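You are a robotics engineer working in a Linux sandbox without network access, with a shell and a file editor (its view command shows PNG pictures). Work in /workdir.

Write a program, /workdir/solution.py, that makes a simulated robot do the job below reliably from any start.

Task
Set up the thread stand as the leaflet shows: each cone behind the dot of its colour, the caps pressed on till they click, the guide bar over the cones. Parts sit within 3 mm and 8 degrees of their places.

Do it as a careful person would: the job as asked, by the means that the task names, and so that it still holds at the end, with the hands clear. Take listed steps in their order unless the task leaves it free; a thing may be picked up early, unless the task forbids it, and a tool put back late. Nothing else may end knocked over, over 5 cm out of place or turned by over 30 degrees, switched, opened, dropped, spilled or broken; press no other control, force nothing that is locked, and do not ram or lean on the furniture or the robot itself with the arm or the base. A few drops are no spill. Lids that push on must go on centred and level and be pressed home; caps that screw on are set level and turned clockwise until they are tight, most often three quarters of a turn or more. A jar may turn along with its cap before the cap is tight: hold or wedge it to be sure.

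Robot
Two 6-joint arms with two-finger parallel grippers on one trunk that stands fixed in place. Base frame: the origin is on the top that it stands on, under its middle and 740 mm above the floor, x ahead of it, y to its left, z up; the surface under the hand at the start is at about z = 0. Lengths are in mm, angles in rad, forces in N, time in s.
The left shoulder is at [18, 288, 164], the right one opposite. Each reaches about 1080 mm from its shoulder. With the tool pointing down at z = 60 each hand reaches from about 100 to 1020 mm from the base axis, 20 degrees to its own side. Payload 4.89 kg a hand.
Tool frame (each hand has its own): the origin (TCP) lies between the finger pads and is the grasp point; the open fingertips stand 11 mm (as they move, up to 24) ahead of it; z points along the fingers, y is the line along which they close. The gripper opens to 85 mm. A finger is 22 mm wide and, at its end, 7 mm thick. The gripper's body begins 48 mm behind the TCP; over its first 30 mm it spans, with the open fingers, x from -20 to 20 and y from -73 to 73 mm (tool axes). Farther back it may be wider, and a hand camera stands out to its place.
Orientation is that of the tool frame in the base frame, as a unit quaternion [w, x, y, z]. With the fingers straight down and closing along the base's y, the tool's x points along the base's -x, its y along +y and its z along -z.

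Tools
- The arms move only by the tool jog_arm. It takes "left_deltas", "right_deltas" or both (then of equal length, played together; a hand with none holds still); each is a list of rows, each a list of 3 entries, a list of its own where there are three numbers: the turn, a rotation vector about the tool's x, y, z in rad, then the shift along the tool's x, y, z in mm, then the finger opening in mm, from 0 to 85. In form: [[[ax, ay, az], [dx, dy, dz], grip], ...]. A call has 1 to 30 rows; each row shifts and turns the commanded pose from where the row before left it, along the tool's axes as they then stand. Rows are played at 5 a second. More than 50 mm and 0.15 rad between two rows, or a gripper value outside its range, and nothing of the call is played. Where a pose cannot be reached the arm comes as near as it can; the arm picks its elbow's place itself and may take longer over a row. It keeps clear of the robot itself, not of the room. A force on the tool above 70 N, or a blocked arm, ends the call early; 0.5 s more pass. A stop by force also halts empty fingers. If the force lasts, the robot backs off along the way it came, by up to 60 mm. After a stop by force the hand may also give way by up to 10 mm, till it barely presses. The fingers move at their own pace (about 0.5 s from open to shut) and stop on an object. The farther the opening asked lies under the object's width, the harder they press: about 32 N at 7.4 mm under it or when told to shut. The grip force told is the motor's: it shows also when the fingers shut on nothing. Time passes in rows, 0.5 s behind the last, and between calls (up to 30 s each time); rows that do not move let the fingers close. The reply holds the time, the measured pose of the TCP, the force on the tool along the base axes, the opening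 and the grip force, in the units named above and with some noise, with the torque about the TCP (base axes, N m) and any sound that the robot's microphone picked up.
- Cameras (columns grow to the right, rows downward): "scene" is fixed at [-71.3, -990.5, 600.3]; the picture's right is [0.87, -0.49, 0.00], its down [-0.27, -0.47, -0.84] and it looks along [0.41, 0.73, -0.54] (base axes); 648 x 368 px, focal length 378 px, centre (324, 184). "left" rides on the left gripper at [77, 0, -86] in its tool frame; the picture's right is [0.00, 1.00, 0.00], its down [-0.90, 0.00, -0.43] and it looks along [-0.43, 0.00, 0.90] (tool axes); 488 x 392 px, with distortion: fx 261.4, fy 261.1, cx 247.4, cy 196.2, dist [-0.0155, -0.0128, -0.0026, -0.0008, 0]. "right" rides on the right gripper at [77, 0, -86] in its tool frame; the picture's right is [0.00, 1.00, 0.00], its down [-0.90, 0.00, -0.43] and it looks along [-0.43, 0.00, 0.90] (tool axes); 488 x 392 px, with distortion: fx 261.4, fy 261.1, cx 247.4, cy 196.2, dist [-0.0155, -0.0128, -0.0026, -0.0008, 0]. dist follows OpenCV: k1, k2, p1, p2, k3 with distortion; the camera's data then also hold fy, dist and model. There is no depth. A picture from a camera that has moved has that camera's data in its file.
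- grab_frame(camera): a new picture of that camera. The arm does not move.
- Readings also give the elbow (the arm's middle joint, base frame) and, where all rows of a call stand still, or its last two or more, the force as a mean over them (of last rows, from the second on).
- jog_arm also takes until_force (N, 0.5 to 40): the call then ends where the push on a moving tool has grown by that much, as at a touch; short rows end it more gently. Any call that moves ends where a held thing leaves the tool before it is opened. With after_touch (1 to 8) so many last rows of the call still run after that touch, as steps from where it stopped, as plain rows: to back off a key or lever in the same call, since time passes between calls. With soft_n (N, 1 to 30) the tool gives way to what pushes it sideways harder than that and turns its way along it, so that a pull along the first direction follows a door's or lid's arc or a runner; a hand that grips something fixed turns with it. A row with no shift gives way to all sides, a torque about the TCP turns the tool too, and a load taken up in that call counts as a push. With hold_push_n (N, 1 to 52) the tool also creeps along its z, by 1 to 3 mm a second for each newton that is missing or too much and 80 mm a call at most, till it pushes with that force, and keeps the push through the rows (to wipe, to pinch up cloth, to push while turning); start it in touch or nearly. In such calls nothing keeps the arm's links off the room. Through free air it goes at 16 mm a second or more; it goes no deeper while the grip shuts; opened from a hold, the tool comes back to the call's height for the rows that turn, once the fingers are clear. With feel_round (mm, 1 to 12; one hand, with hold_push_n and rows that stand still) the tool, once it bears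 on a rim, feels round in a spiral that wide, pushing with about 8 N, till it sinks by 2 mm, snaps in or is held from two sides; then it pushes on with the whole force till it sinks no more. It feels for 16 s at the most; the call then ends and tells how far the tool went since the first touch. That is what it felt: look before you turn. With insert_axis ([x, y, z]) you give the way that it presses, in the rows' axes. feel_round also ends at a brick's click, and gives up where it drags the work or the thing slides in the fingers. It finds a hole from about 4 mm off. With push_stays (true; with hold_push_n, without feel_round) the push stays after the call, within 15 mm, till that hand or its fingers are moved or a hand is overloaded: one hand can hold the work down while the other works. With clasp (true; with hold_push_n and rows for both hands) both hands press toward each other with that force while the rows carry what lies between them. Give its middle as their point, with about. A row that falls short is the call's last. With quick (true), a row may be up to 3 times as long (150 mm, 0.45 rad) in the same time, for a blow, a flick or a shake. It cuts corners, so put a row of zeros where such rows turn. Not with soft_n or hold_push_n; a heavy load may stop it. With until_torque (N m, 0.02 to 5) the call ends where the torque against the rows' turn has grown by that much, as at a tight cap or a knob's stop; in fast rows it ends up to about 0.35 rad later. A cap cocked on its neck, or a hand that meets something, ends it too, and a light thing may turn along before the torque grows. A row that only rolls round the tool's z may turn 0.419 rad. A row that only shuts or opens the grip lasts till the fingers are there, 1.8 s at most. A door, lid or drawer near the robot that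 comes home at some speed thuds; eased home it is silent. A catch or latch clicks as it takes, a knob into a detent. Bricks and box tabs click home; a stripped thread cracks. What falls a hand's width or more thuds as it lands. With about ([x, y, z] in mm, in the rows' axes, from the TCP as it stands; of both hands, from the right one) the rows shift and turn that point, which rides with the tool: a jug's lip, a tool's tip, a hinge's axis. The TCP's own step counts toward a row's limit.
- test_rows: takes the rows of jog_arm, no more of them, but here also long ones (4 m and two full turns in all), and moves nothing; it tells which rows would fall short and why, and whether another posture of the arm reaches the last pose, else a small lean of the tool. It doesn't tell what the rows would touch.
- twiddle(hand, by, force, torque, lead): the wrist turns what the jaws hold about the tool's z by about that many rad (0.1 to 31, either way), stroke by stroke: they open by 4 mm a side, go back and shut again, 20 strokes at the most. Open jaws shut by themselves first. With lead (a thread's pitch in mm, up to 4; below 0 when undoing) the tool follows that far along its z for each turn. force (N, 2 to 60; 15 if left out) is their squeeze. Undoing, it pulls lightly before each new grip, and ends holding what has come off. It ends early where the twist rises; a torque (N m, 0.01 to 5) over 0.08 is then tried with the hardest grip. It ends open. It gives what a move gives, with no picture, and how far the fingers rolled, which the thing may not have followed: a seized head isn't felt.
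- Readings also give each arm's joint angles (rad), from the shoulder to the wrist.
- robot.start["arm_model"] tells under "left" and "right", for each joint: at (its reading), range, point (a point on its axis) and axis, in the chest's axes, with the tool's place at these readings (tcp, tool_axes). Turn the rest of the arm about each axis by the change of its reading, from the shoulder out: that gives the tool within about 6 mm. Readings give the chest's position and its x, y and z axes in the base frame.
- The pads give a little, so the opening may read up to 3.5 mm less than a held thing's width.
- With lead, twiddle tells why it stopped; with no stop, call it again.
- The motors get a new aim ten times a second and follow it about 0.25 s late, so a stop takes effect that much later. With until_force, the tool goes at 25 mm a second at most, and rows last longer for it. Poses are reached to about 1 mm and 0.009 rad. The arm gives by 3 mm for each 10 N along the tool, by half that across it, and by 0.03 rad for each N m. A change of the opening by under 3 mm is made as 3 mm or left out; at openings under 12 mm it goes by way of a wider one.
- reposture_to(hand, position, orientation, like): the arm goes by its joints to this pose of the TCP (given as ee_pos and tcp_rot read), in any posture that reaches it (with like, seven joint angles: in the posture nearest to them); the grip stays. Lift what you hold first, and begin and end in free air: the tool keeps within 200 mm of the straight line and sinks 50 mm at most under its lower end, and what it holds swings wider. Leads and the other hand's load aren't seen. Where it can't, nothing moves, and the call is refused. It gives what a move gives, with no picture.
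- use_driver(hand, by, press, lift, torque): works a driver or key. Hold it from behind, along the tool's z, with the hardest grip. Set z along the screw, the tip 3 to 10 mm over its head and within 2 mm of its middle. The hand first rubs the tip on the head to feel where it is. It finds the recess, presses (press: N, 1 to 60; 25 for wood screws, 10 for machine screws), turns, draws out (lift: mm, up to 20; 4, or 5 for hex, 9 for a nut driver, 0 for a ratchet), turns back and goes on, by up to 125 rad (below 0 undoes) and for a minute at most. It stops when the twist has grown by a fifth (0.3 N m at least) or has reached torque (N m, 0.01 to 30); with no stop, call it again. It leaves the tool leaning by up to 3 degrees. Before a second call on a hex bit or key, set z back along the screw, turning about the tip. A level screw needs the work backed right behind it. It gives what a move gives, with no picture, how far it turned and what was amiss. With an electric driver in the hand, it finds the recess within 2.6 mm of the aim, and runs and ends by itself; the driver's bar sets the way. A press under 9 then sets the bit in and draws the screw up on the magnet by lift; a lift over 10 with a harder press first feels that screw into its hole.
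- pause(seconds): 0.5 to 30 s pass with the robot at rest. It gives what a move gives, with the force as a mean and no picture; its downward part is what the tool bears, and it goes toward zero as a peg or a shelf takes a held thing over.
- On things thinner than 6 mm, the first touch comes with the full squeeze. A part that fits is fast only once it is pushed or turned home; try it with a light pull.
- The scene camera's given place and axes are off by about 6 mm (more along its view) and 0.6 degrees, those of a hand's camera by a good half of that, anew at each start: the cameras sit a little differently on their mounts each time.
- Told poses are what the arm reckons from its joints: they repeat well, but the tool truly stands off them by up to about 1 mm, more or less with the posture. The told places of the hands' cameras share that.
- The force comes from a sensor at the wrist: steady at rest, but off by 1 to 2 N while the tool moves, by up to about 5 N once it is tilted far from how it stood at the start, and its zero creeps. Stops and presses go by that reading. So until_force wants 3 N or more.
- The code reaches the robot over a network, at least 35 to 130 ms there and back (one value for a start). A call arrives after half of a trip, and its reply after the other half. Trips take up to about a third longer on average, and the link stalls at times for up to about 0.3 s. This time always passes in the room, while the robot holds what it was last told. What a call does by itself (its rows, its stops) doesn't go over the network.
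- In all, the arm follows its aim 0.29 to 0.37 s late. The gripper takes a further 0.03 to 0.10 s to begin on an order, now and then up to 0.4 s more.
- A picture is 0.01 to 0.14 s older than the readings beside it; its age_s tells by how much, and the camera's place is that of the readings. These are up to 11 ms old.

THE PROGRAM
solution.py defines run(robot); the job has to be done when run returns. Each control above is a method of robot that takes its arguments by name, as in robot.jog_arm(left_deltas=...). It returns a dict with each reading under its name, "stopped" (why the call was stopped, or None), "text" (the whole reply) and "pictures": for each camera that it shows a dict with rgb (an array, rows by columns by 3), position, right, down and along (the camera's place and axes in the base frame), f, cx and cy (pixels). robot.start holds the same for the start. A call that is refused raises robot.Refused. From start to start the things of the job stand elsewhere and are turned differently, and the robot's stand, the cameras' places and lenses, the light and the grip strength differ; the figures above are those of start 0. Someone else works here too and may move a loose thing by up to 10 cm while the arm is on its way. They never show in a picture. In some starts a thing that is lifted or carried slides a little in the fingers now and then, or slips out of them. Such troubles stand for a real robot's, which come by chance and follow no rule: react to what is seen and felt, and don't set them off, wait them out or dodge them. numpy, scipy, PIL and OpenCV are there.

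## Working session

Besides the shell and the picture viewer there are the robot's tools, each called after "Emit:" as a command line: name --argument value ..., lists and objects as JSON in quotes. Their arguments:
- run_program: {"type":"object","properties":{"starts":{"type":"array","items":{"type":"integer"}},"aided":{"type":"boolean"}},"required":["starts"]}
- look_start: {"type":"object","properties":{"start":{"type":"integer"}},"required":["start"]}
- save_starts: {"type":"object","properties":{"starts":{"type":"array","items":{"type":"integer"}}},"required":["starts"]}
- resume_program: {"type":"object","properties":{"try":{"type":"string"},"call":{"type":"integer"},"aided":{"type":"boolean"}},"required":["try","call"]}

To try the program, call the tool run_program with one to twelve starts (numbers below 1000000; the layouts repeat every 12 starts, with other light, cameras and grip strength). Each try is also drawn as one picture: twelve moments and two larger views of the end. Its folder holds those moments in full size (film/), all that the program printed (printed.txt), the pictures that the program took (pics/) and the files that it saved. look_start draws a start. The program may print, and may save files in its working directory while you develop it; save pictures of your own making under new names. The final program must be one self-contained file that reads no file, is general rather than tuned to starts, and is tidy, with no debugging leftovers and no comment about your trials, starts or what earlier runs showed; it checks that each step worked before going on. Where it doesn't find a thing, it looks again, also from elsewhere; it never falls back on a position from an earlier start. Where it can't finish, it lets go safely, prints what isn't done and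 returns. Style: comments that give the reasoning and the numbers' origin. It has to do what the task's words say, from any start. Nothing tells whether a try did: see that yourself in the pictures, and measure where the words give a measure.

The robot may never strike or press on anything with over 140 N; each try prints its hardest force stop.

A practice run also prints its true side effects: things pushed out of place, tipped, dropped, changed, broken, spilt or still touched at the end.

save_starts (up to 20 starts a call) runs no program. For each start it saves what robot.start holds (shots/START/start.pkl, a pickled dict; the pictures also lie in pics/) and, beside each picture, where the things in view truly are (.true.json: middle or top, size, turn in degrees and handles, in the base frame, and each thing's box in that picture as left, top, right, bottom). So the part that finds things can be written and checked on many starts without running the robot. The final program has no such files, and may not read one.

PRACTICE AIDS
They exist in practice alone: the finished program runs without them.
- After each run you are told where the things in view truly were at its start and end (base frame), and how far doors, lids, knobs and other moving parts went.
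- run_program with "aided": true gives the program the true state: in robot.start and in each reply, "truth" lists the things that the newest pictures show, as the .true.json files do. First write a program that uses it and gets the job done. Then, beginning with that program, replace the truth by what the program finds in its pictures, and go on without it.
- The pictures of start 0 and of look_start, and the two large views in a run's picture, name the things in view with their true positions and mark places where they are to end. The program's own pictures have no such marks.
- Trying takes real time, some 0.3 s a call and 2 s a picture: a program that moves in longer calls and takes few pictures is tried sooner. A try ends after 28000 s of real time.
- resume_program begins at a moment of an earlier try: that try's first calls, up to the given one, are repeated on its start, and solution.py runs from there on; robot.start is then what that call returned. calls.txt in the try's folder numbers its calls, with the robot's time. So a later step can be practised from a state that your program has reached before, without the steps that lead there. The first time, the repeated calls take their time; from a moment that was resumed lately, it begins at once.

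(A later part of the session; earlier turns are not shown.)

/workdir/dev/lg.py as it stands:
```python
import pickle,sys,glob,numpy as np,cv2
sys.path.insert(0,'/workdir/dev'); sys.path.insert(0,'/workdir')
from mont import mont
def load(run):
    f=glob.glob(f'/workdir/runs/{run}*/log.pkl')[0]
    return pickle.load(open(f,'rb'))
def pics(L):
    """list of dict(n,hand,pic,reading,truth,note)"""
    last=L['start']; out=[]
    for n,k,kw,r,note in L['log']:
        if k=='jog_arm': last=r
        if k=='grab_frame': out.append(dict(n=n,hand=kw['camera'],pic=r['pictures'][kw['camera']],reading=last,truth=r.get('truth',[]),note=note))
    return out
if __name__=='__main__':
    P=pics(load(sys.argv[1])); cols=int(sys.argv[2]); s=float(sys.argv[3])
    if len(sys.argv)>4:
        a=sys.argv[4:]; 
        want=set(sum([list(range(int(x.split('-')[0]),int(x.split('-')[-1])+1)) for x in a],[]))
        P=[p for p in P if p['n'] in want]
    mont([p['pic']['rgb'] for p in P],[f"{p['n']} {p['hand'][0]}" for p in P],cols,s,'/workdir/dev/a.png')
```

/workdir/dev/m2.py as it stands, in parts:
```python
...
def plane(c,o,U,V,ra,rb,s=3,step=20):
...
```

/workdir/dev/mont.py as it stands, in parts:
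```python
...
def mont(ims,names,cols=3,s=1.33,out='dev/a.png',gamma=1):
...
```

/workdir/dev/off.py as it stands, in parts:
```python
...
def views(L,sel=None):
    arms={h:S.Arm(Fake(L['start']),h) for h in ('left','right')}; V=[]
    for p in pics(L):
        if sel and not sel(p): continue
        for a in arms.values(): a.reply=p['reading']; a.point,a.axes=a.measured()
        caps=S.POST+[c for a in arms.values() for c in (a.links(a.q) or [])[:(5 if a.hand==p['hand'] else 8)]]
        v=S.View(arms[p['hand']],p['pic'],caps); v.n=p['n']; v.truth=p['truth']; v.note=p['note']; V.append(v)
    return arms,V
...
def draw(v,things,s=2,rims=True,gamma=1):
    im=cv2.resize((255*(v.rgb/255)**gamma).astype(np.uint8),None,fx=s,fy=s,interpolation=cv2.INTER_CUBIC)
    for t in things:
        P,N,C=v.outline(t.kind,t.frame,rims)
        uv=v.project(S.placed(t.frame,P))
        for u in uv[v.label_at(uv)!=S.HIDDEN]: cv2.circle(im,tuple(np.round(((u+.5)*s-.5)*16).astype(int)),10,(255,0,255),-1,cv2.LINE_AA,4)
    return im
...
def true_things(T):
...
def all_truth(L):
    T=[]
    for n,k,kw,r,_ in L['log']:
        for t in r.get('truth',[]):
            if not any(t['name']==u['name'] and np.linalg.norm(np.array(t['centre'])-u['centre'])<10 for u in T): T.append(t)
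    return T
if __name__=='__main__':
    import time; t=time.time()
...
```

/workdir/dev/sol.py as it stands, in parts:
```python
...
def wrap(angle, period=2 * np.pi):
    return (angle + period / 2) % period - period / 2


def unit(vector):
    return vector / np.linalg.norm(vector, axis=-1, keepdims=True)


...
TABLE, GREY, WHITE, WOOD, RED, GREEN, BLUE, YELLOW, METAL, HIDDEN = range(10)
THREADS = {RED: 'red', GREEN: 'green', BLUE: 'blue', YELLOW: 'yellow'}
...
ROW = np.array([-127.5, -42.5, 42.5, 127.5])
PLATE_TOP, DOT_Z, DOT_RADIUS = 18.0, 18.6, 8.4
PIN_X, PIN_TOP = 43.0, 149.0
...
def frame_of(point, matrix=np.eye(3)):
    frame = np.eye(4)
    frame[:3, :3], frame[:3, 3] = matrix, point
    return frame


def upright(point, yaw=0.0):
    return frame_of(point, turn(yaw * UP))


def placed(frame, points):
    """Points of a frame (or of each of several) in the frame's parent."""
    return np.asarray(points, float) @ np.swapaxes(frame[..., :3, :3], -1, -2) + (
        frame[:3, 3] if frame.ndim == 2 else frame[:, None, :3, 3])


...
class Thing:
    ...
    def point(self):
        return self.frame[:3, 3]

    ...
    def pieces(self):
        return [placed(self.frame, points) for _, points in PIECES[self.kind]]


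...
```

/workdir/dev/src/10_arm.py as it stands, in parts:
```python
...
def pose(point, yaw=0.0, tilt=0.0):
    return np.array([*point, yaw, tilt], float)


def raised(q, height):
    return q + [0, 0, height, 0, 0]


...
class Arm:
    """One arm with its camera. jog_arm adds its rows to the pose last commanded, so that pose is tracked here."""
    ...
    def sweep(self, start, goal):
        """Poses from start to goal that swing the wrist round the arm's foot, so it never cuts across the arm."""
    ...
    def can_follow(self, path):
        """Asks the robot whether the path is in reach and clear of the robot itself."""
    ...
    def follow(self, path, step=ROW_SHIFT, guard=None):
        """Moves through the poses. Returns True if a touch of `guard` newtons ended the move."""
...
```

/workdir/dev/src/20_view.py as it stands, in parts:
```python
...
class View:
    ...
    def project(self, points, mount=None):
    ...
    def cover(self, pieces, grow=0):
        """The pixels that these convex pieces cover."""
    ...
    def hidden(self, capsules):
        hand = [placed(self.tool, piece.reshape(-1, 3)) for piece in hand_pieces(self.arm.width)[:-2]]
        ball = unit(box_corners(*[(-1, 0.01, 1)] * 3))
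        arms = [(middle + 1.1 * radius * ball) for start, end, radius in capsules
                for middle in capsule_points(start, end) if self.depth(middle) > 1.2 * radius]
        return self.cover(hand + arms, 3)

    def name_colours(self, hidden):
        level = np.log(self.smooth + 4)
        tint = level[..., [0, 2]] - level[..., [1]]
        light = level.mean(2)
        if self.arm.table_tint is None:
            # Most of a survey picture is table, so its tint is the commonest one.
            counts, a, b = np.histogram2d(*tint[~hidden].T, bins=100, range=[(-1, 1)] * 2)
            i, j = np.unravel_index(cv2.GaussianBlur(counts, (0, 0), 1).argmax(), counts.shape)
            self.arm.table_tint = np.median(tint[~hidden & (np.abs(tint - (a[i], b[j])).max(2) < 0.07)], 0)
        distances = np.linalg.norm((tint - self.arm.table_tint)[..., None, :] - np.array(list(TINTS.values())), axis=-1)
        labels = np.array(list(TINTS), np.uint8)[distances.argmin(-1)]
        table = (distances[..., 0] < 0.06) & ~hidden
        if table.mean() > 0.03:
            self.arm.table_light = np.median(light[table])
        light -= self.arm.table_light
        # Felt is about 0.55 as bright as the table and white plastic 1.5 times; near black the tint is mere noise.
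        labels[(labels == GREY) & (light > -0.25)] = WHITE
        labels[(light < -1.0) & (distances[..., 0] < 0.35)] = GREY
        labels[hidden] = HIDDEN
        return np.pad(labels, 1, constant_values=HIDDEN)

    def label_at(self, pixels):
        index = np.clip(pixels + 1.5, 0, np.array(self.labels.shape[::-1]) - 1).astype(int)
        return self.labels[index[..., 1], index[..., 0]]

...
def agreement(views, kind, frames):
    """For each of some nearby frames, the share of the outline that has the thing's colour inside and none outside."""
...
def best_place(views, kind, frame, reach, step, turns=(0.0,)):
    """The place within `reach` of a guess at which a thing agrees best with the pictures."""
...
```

View /workdir/dev/a.png

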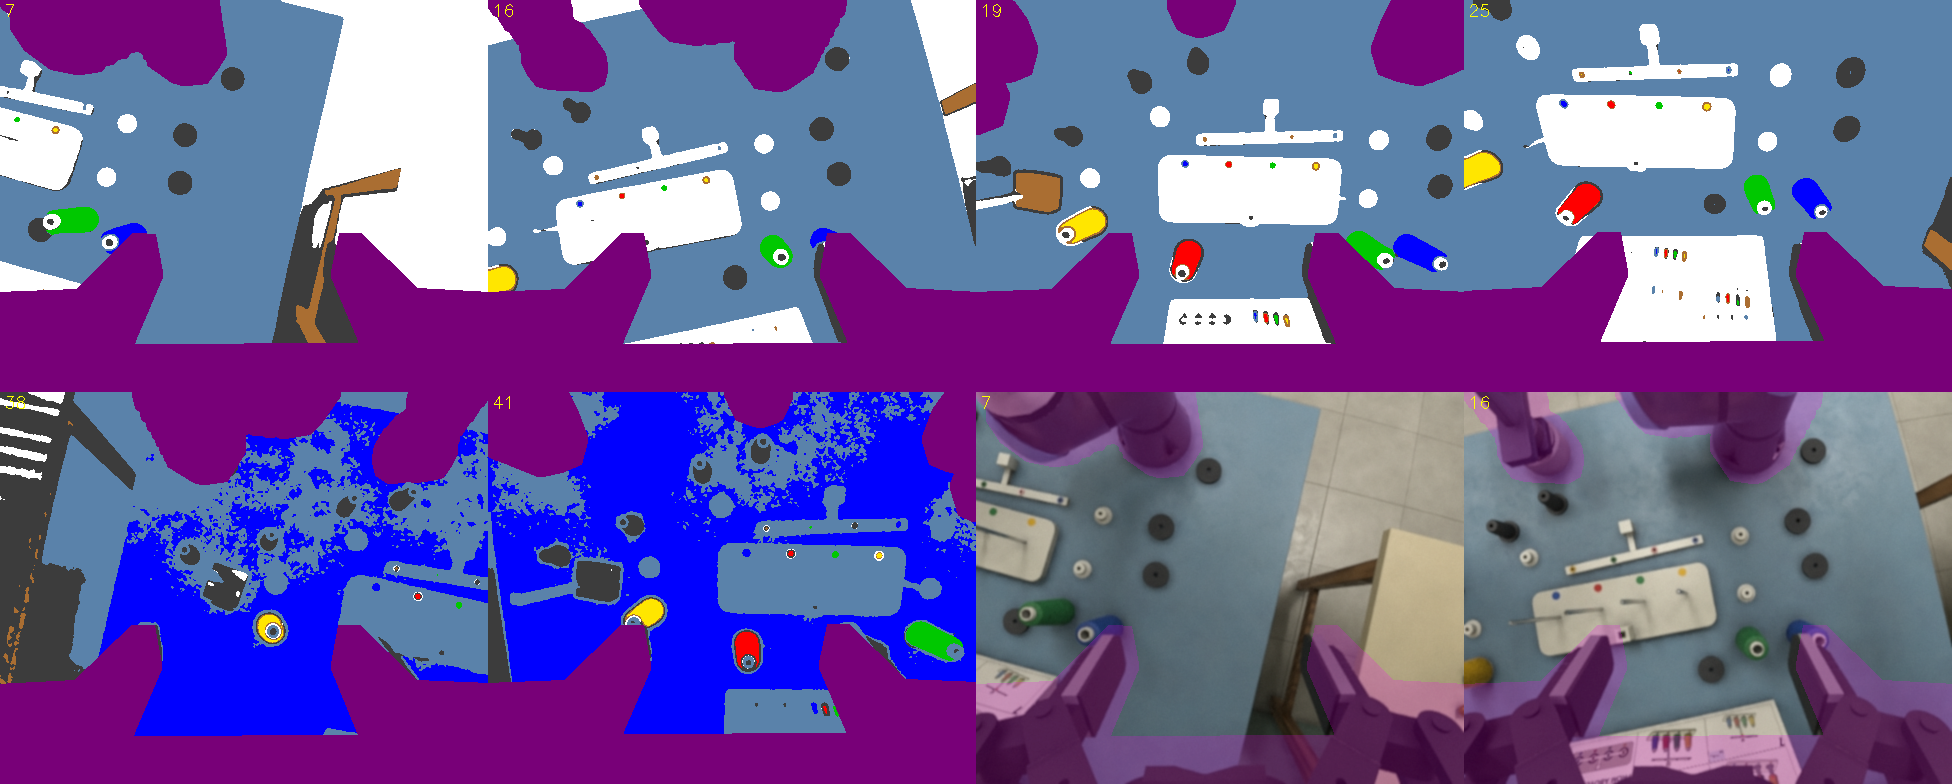

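```bash
cd /workdir/dev/src
python3 - <<'E'
p='20_view.py'; s=open(p).read()
s=s.replace("""        return self.cover(hand + arms, 3)
""","""        # Till the camera is calibrated, the fingers may show some 12 pixels from where they are expected.
        return self.cover(arms, 2) | self.cover(hand, 3 if self.arm.mount.any() else 14)
""")
s=s.replace("""            # Most of a survey picture is table, so its tint is the commonest one.
""","""            # A camera's first picture shows the middle of the table, whose tint is thus the commonest one.
""")
open(p,'w').write(s)
E
cat > 30_find.py <<'E'
# ---------------------------------------------------------------------------------------------------------------
# Finding things. Patches of colour on which several views agree give guesses; the outlines then decide.
# ---------------------------------------------------------------------------------------------------------------

CELL = 3.0
GRID = np.stack(np.meshgrid(np.arange(-30, 760, CELL), np.arange(-800, 800, CELL), indexing='ij'), -1)
GOOD_MATCH = 0.6


class Plan:
    """The views as seen from above: which colour they show at each place of a level plane."""

    def __init__(self, views):
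        self.views, self.levels = views, {}

    def patches(self, colour, z, least, most):
        """The places (n by 2) of each patch of a colour at a height, if its area lies within the bounds."""
        if z not in self.levels:
            points = np.dstack([GRID, np.full(GRID.shape[:2], z)])
            self.levels[z] = np.array([view.label_at(view.project(points)) for view in self.views])
        labels = self.levels[z]
        mask = (labels == colour).sum(0) > 0.55 * (labels != HIDDEN).sum(0)
        count, index, stats, _ = cv2.connectedComponentsWithStats(mask.astype(np.uint8), connectivity=4)
        return [GRID[index == i] for i in range(1, count) if least < stats[i, cv2.CC_STAT_AREA] * CELL ** 2 < most]


def long_side(places):
    """Middle of a patch's bounding rectangle, and the bearing across its long side."""
    middle, (width, height), degrees = cv2.minAreaRect(places.astype(np.float32))
    return np.array([*middle, 0.0]), np.radians(degrees) + (np.pi / 2 if width > height else 0)


def find_stand(plan):
    """The stand and the colours of its dots: four dots of different colours in a row along the edge of a white plate."""
    dots = [(colour, patch.mean(0)) for colour in THREADS for patch in plan.patches(colour, DOT_Z, 35, 450)]
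    best, best_colours = Thing('stand', np.eye(4), 0.0), None
    for (_, first), (_, last) in itertools.permutations(dots, 2):
        if abs(np.linalg.norm(last - first) - np.ptp(ROW)) > 12:
            continue
        frame = upright([*(first + last) / 2, 0], np.arctan2(first[0] - last[0], last[1] - first[1]))
        places = placed(frame, [(0, y, 0) for y in ROW])[:, :2]
        colours = [next((colour for colour, dot in dots if np.linalg.norm(dot - place) < 8), None) for place in places]
        match = agreement(plan.views, 'stand', frame[None])[0] if set(colours) == set(THREADS) else 0
        if match > best.match:
            best, best_colours = Thing('stand', frame, match), colours
    return (best, best_colours) if best.match > 0.4 else (None, None)


def find_leaflet(plan, stand):
    """The leaflet, by its foot: the straight near edge of the large white patch that is not the stand."""
    best = None
    for patch in plan.patches(WHITE, 0.0, 15000, np.inf):
        if np.linalg.norm(patch - placed(stand.frame, (PIN_X, 0, 0))[:2], axis=1).min() < 30:
            patch = patch[placed(np.linalg.inv(stand.frame), np.c_[patch, np.zeros(len(patch))])[:, 0] > 135]
        edge = np.array([patch[patch[:, 1] == y].min(0) for y in np.unique(patch[:, 1])])
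        lines = [(edge[i], unit(edge[i + 40] - edge[i])) for i in range(0, len(edge) - 40, 5)]
        runs = [edge[np.abs((edge - start) @ (along[1], -along[0])) < 6] for start, along in lines]
        run = max(runs, key=len, default=[])
        if len(run) * CELL > 250:
            guess = upright([*(run[0] + run[-1]) / 2, 0], -np.arctan(np.polyfit(run[:, 1], run[:, 0], 1)[0]))
            found = best_place(plan.views, 'leaflet', guess, 16, 4)
            if best is None or found.match > best.match:
                best = found
    return best


def find_parts(plan, keep_off):
    """Every loose part that stands as it should, outside the footprints of the things in `keep_off`."""
    guesses = []                       # kind, frame, turns to try
    for kinds, colour, z, area in ((('pad', 'holder'), GREY, 6.0, 1800), (('cap',), WHITE, 6.0, 1100),
                                   *(((name,), colour, 45.0, 2000) for colour, name in THREADS.items())):
        for patch in plan.patches(colour, z, 0.3 * area, 5 * area):
            # A patch too large for one part may be two that touch.
            middles = [patch.mean(0)]
            if len(patch) * CELL ** 2 > 1.6 * area:
                middles += list(cv2.kmeans(patch.astype(np.float32), 2, None, (cv2.TERM_CRITERIA_MAX_ITER, 20, 0), 2,
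                                           cv2.KMEANS_PP_CENTERS)[2])
            guesses += [(kind, upright([*middle, 0]), (0.0,)) for kind in kinds for middle in middles]
    for patch in plan.patches(WOOD, 18.0, 1200, 8000):
        guesses.append(('block', upright([*patch.mean(0), 0]), np.radians(np.arange(-45, 45, 5))))
    for patch in plan.patches(WHITE, 6.0, 3000, 12000):
        middle, yaw = long_side(patch)
        for frame in (upright(middle, yaw), upright(middle, yaw + np.pi)):
            guesses.append(('bar', frame @ frame_of((25.5, 0, 0)), np.radians([-1, 0, 1])))
    found = [best_place(plan.views, kind, frame, 10, 2, turns) for kind, frame, turns in guesses
             if not any(gap(frame[:2, 3], thing) < 8 for thing in keep_off)]
    parts = []
    for thing in sorted(found, key=lambda thing: -thing.match):
        if thing.match > GOOD_MATCH and all(gap(thing.point[:2], other) > 5 for other in parts):
            parts.append(thing)
    return parts


def gap(place, thing):
    """Distance from a place on the table to a thing's footprint; below zero inside it."""
    hulls = [cv2.convexHull(points[:, :2].astype(np.float32)) for points in thing.pieces()]
    return -max(cv2.pointPolygonTest(hull, tuple(map(float, place)), True) for hull in hulls)


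E
cd /workdir; cat dev/src/*.py > dev/sol.py
cat > dev/t1.py <<'E'
from off import *
import time
def report(things,T):
    T=true_things(T); out=[]
    for t in things:
        k='mast' if t.kind=='block' else t.kind
        c=[u for u in T if u.kind==k]; u=min(c,key=lambda u:np.linalg.norm(u.point[:2]-t.point[:2]),default=None)
        if u is None or np.linalg.norm(u.point[:2]-t.point[:2])>15: out.append(f'?{t.kind}{t.point[:2].round()} y{np.degrees(t.yaw):.0f} m{t.match:.2f}'); continue
        T.remove(u); e=np.linalg.norm(u.point[:2]-t.point[:2]); ey=np.degrees(S.wrap(u.yaw-t.yaw,np.pi/2 if k=='mast' else 2*np.pi))
        out.append(f'{t.kind[:3]} {e:.0f}'+(f'/{ey:.0f}d' if k in('mast','bar','stand') else '')+f' {t.match:.2f}')
    print('  ',' | '.join(out)); 
    if T: print('   MISSED',[(u.kind,u.point[:2]) for u in T])
if __name__=='__main__':
  for run in sys.argv[1:]:
    L=load(run); 
    if run.startswith('011'):
        L['log']=L['log'][:]; P=pics(L)
        arms0,_=views(L,lambda p:p['n'] in(19,41))
        import off; A=S.Arm
        class B(A):
            def __init__(s,r,h): A.__init__(s,r,h); s.table_tint=arms0[h].table_tint
        S.Arm=B; arms,V=views(L); S.Arm=A
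    else: arms,V=views(L)
    t=time.time(); plan=S.Plan(V); st,col=S.find_stand(plan); lf=S.find_leaflet(plan,st); parts=S.find_parts(plan,[st,lf]); print(run,col,round(time.time()-t,1),len(parts))
    report([st,lf]+parts,all_truth(L))
    mont([draw(v,[st,lf]+parts,1.3,False) for v in V[2::2]],['']*len(V[2::2]),3,1,'/workdir/dev/a.png')
E
python3 dev/t1.py 011_start12 011_start14 011_start15 011_start13
```

```text
011_start12 [6, 4, 5, 7] 1.8 16
   sta 3/-0d 0.83 | ?leaflet[ 598. -164.] y5 m0.87 | ?cap[ 343. -478.] y0 m0.92 | cap 3 0.89 | blo 7/4d 0.84 | ?cap[358.  73.] y0 m0.81 | ?cap[ 253. -350.] y0 m0.81 | hol 5 0.79 | bar 4/0d 0.79 | ?holder[285. 379.] y0 m0.77 | ?holder[331. 262.] y0 m0.72 | ?holder[270.  72.] y0 m0.71 | hol 5 0.69 | hol 7 0.67 | ?holder[521.  10.] y0 m0.65 | blu 2 0.64 | red 7 0.63 | hol 6 0.62
   MISSED [('pad', array([329., 262.])), ('yellow', array([ 427., -454.])), ('pad', array([269.,  72.])), ('green', array([433.,  90.])), ('pad', array([520.,   9.])), ('pad', array([282., 380.]))]
011_start14 [6, 4, 5, 7] 2.3 16
   sta 3/-1d 0.84 | ?leaflet[580.  44.] y-8 m0.75 | cap 2 0.91 | bar 2/-1d 0.91 | cap 1 0.90 | cap 7 0.84 | blu 1 0.79 | ?cap[ 283. -338.] y0 m0.79 | hol 5 0.78 | pad 3 0.75 | hol 8 0.74 | ?holder[129. 170.] y0 m0.74 | gre 1 0.73 | ?holder[543. 342.] y0 m0.71 | pad 4 0.70 | hol 7 0.70 | blo 9/2d 0.66 | red 7 0.61
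   MISSED [('yellow', array([ 524., -378.])), ('pad', array([545., 342.])), ('holder', array([ 382., -600.])), ('pad', array([130., 170.]))]
011_start15 [6, 4, 5, 7] 2.0 16
   sta 3/0d 0.73 | ?leaflet[594. -12.] y9 m0.86 | cap 1 0.87 | hol 3 0.83 | ?cap[ 410. -267.] y0 m0.81 | ?cap[326. 265.] y0 m0.78 | hol 3 0.75 | blo 3/3d 0.73 | hol 4 0.72 | ?cap[ 317. -272.] y0 m0.72 | ?holder[509.  83.] y0 m0.71 | ?holder[195. 418.] y0 m0.71 | ?holder[162. 237.] y0 m0.70 | ?holder[338. 412.] y0 m0.67 | blu 1 0.64 | red 2 0.62 | hol 3 0.61 | gre 0 0.61
   MISSED [('pad', array([194., 419.])), ('yellow', array([ 413., -355.])), ('pad', array([335., 412.])), ('pad', array([511.,  80.])), ('pad', array([159., 237.])), ('bar', array([241.81, -86.14]))]Traceback (most recent call last):
  File "/workdir/dev/t1.py", line 24, in <module>
    t=time.time(); plan=S.Plan(V); st,col=S.find_stand(plan); lf=S.find_leaflet(plan,st); parts=S.find_parts(plan,[st,lf]); print(run,col,round(time.time()-t,1),len(parts))
                                                                 ~~~~~~~~~~~~~~^^^^^^^^^
  File "/workdir/dev/sol.py", line 519, in find_leaflet
    if np.linalg.norm(patch - placed(stand.frame, (PIN_X, 0, 0))[:2], axis=1).min() < 30:
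                                     ^^^^^^^^^^^
AttributeError: 'NoneType' object has no attribute 'frame'
```

View /workdir/dev/a.png

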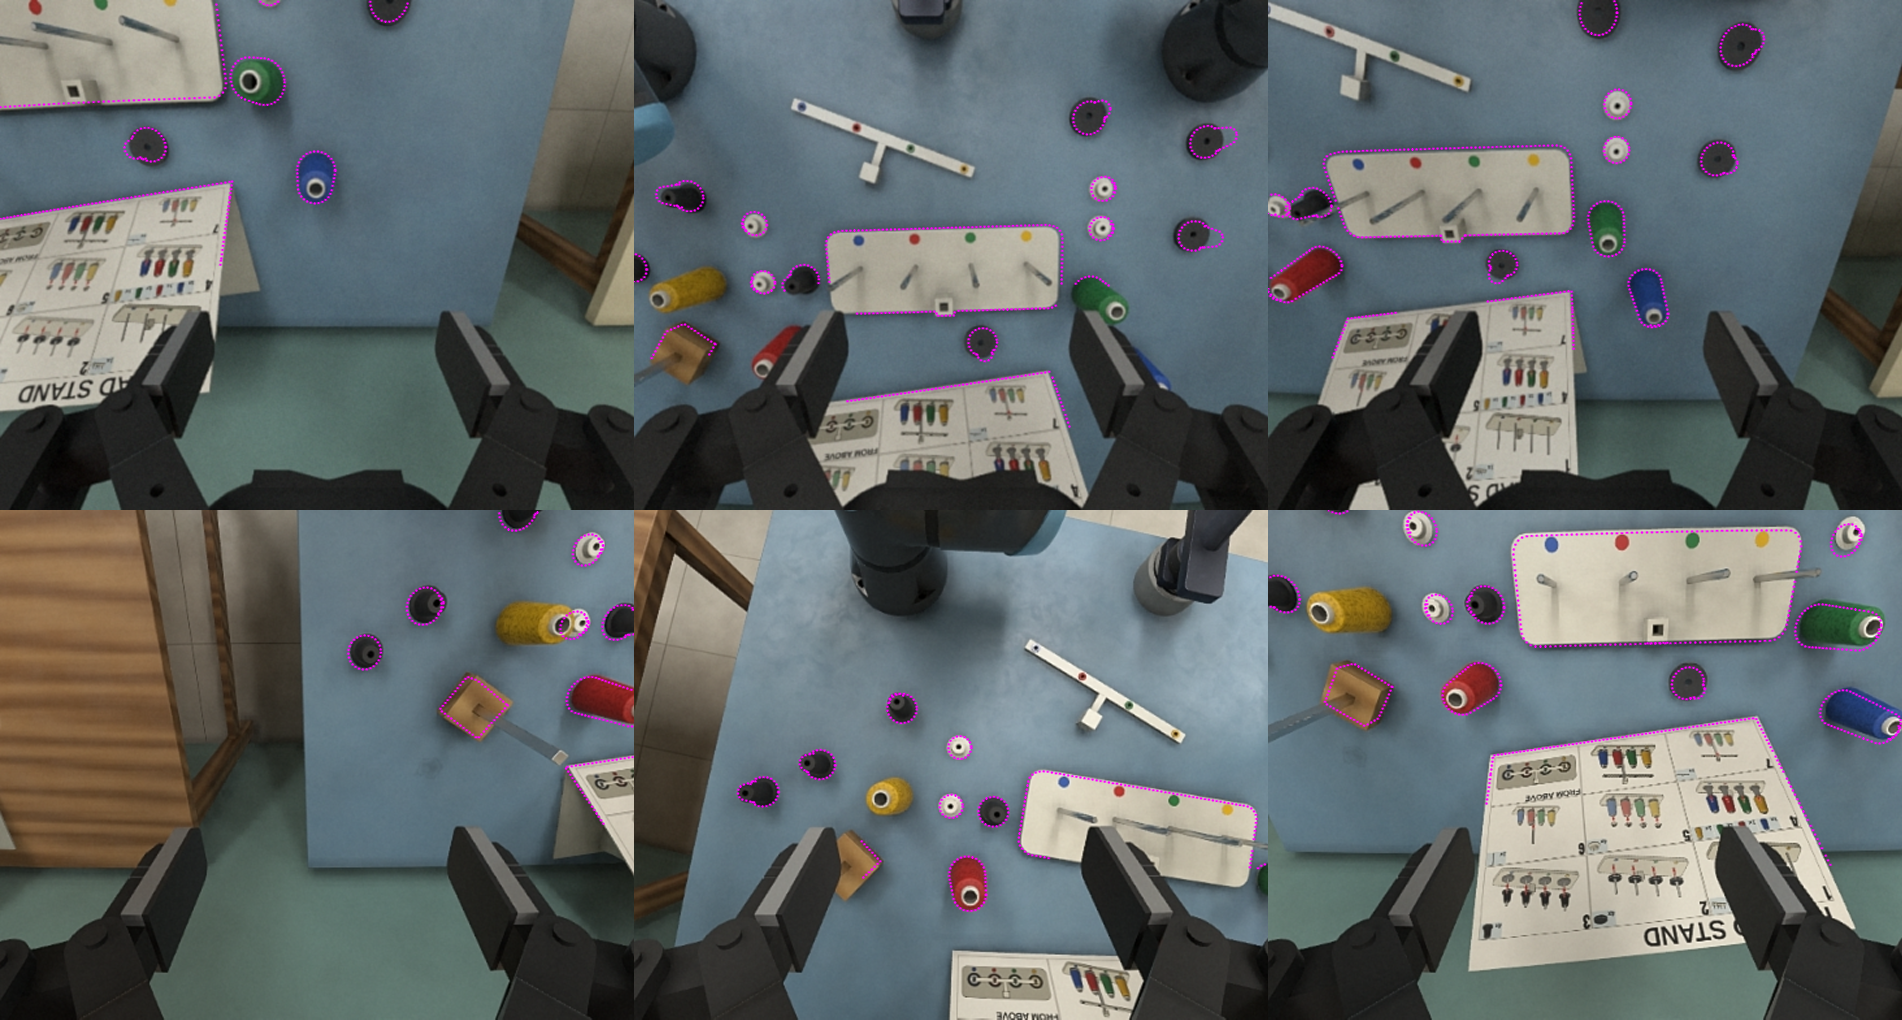

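```bash
cd /workdir; cat > dev/e9.py <<'E'
SURVEY=[(340,40,420,0,.3),(430,190,420,0,0),(400,330,420,-.2,.5),(400,590,420,.25,.4),(450,470,420,0,.05)]
def run(robot):
    arms=[Arm(robot,h) for h in ('left','right')]
    for a in arms:
        q=a.q; q[2]=420; a.follow([q])
    for a in arms:
        a.follow(a.sweep(a.q,pose((420,520*a.side,430))))
    for a in arms:
        s=a.side; T=None
        for v in SURVEY:
            q=pose((v[0],v[1]*s,v[2]),v[3]*s,v[4]); p=a.sweep(a.q,q)
            if not a.can_follow(p): print('cannot',a.hand,v); continue
            a.follow(p); r=robot.grab_frame(camera=a.hand)
            T=T or next(t for t in r['truth'] if 'base' in t['name'])
        y=np.radians(T['yaw']+90); F=upright([*T['centre'][:2],0],y)@frame_of((-51,0,0))
        for x,yy,z,yaw,tilt in [(43,60,330,0,0),(20,-30,300,.9,0),(20,30,300,-.9,0),(40,0,300,0,.5),(43,-40,190,0,0),(43,40,190,0,.4)]:
            q=pose(placed(F,(x,yy*s,z)),y+yaw,tilt); h=max(q[2],a.q[2])
            p=a.sweep(pose([*a.q[:2],h],*a.q[3:]),pose([*q[:2],h],*q[3:]))+[q]
            if not a.can_follow(p): print('cannot',a.hand,q.round(1)); continue
            a.follow(p); robot.grab_frame(camera=a.hand)
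        a.follow([raised(a.q,200)]); a.follow(a.sweep(a.q,pose((420,520*a.side,430))))
E
dev/build.sh dev/e9.py
```

```text
(no output)
```

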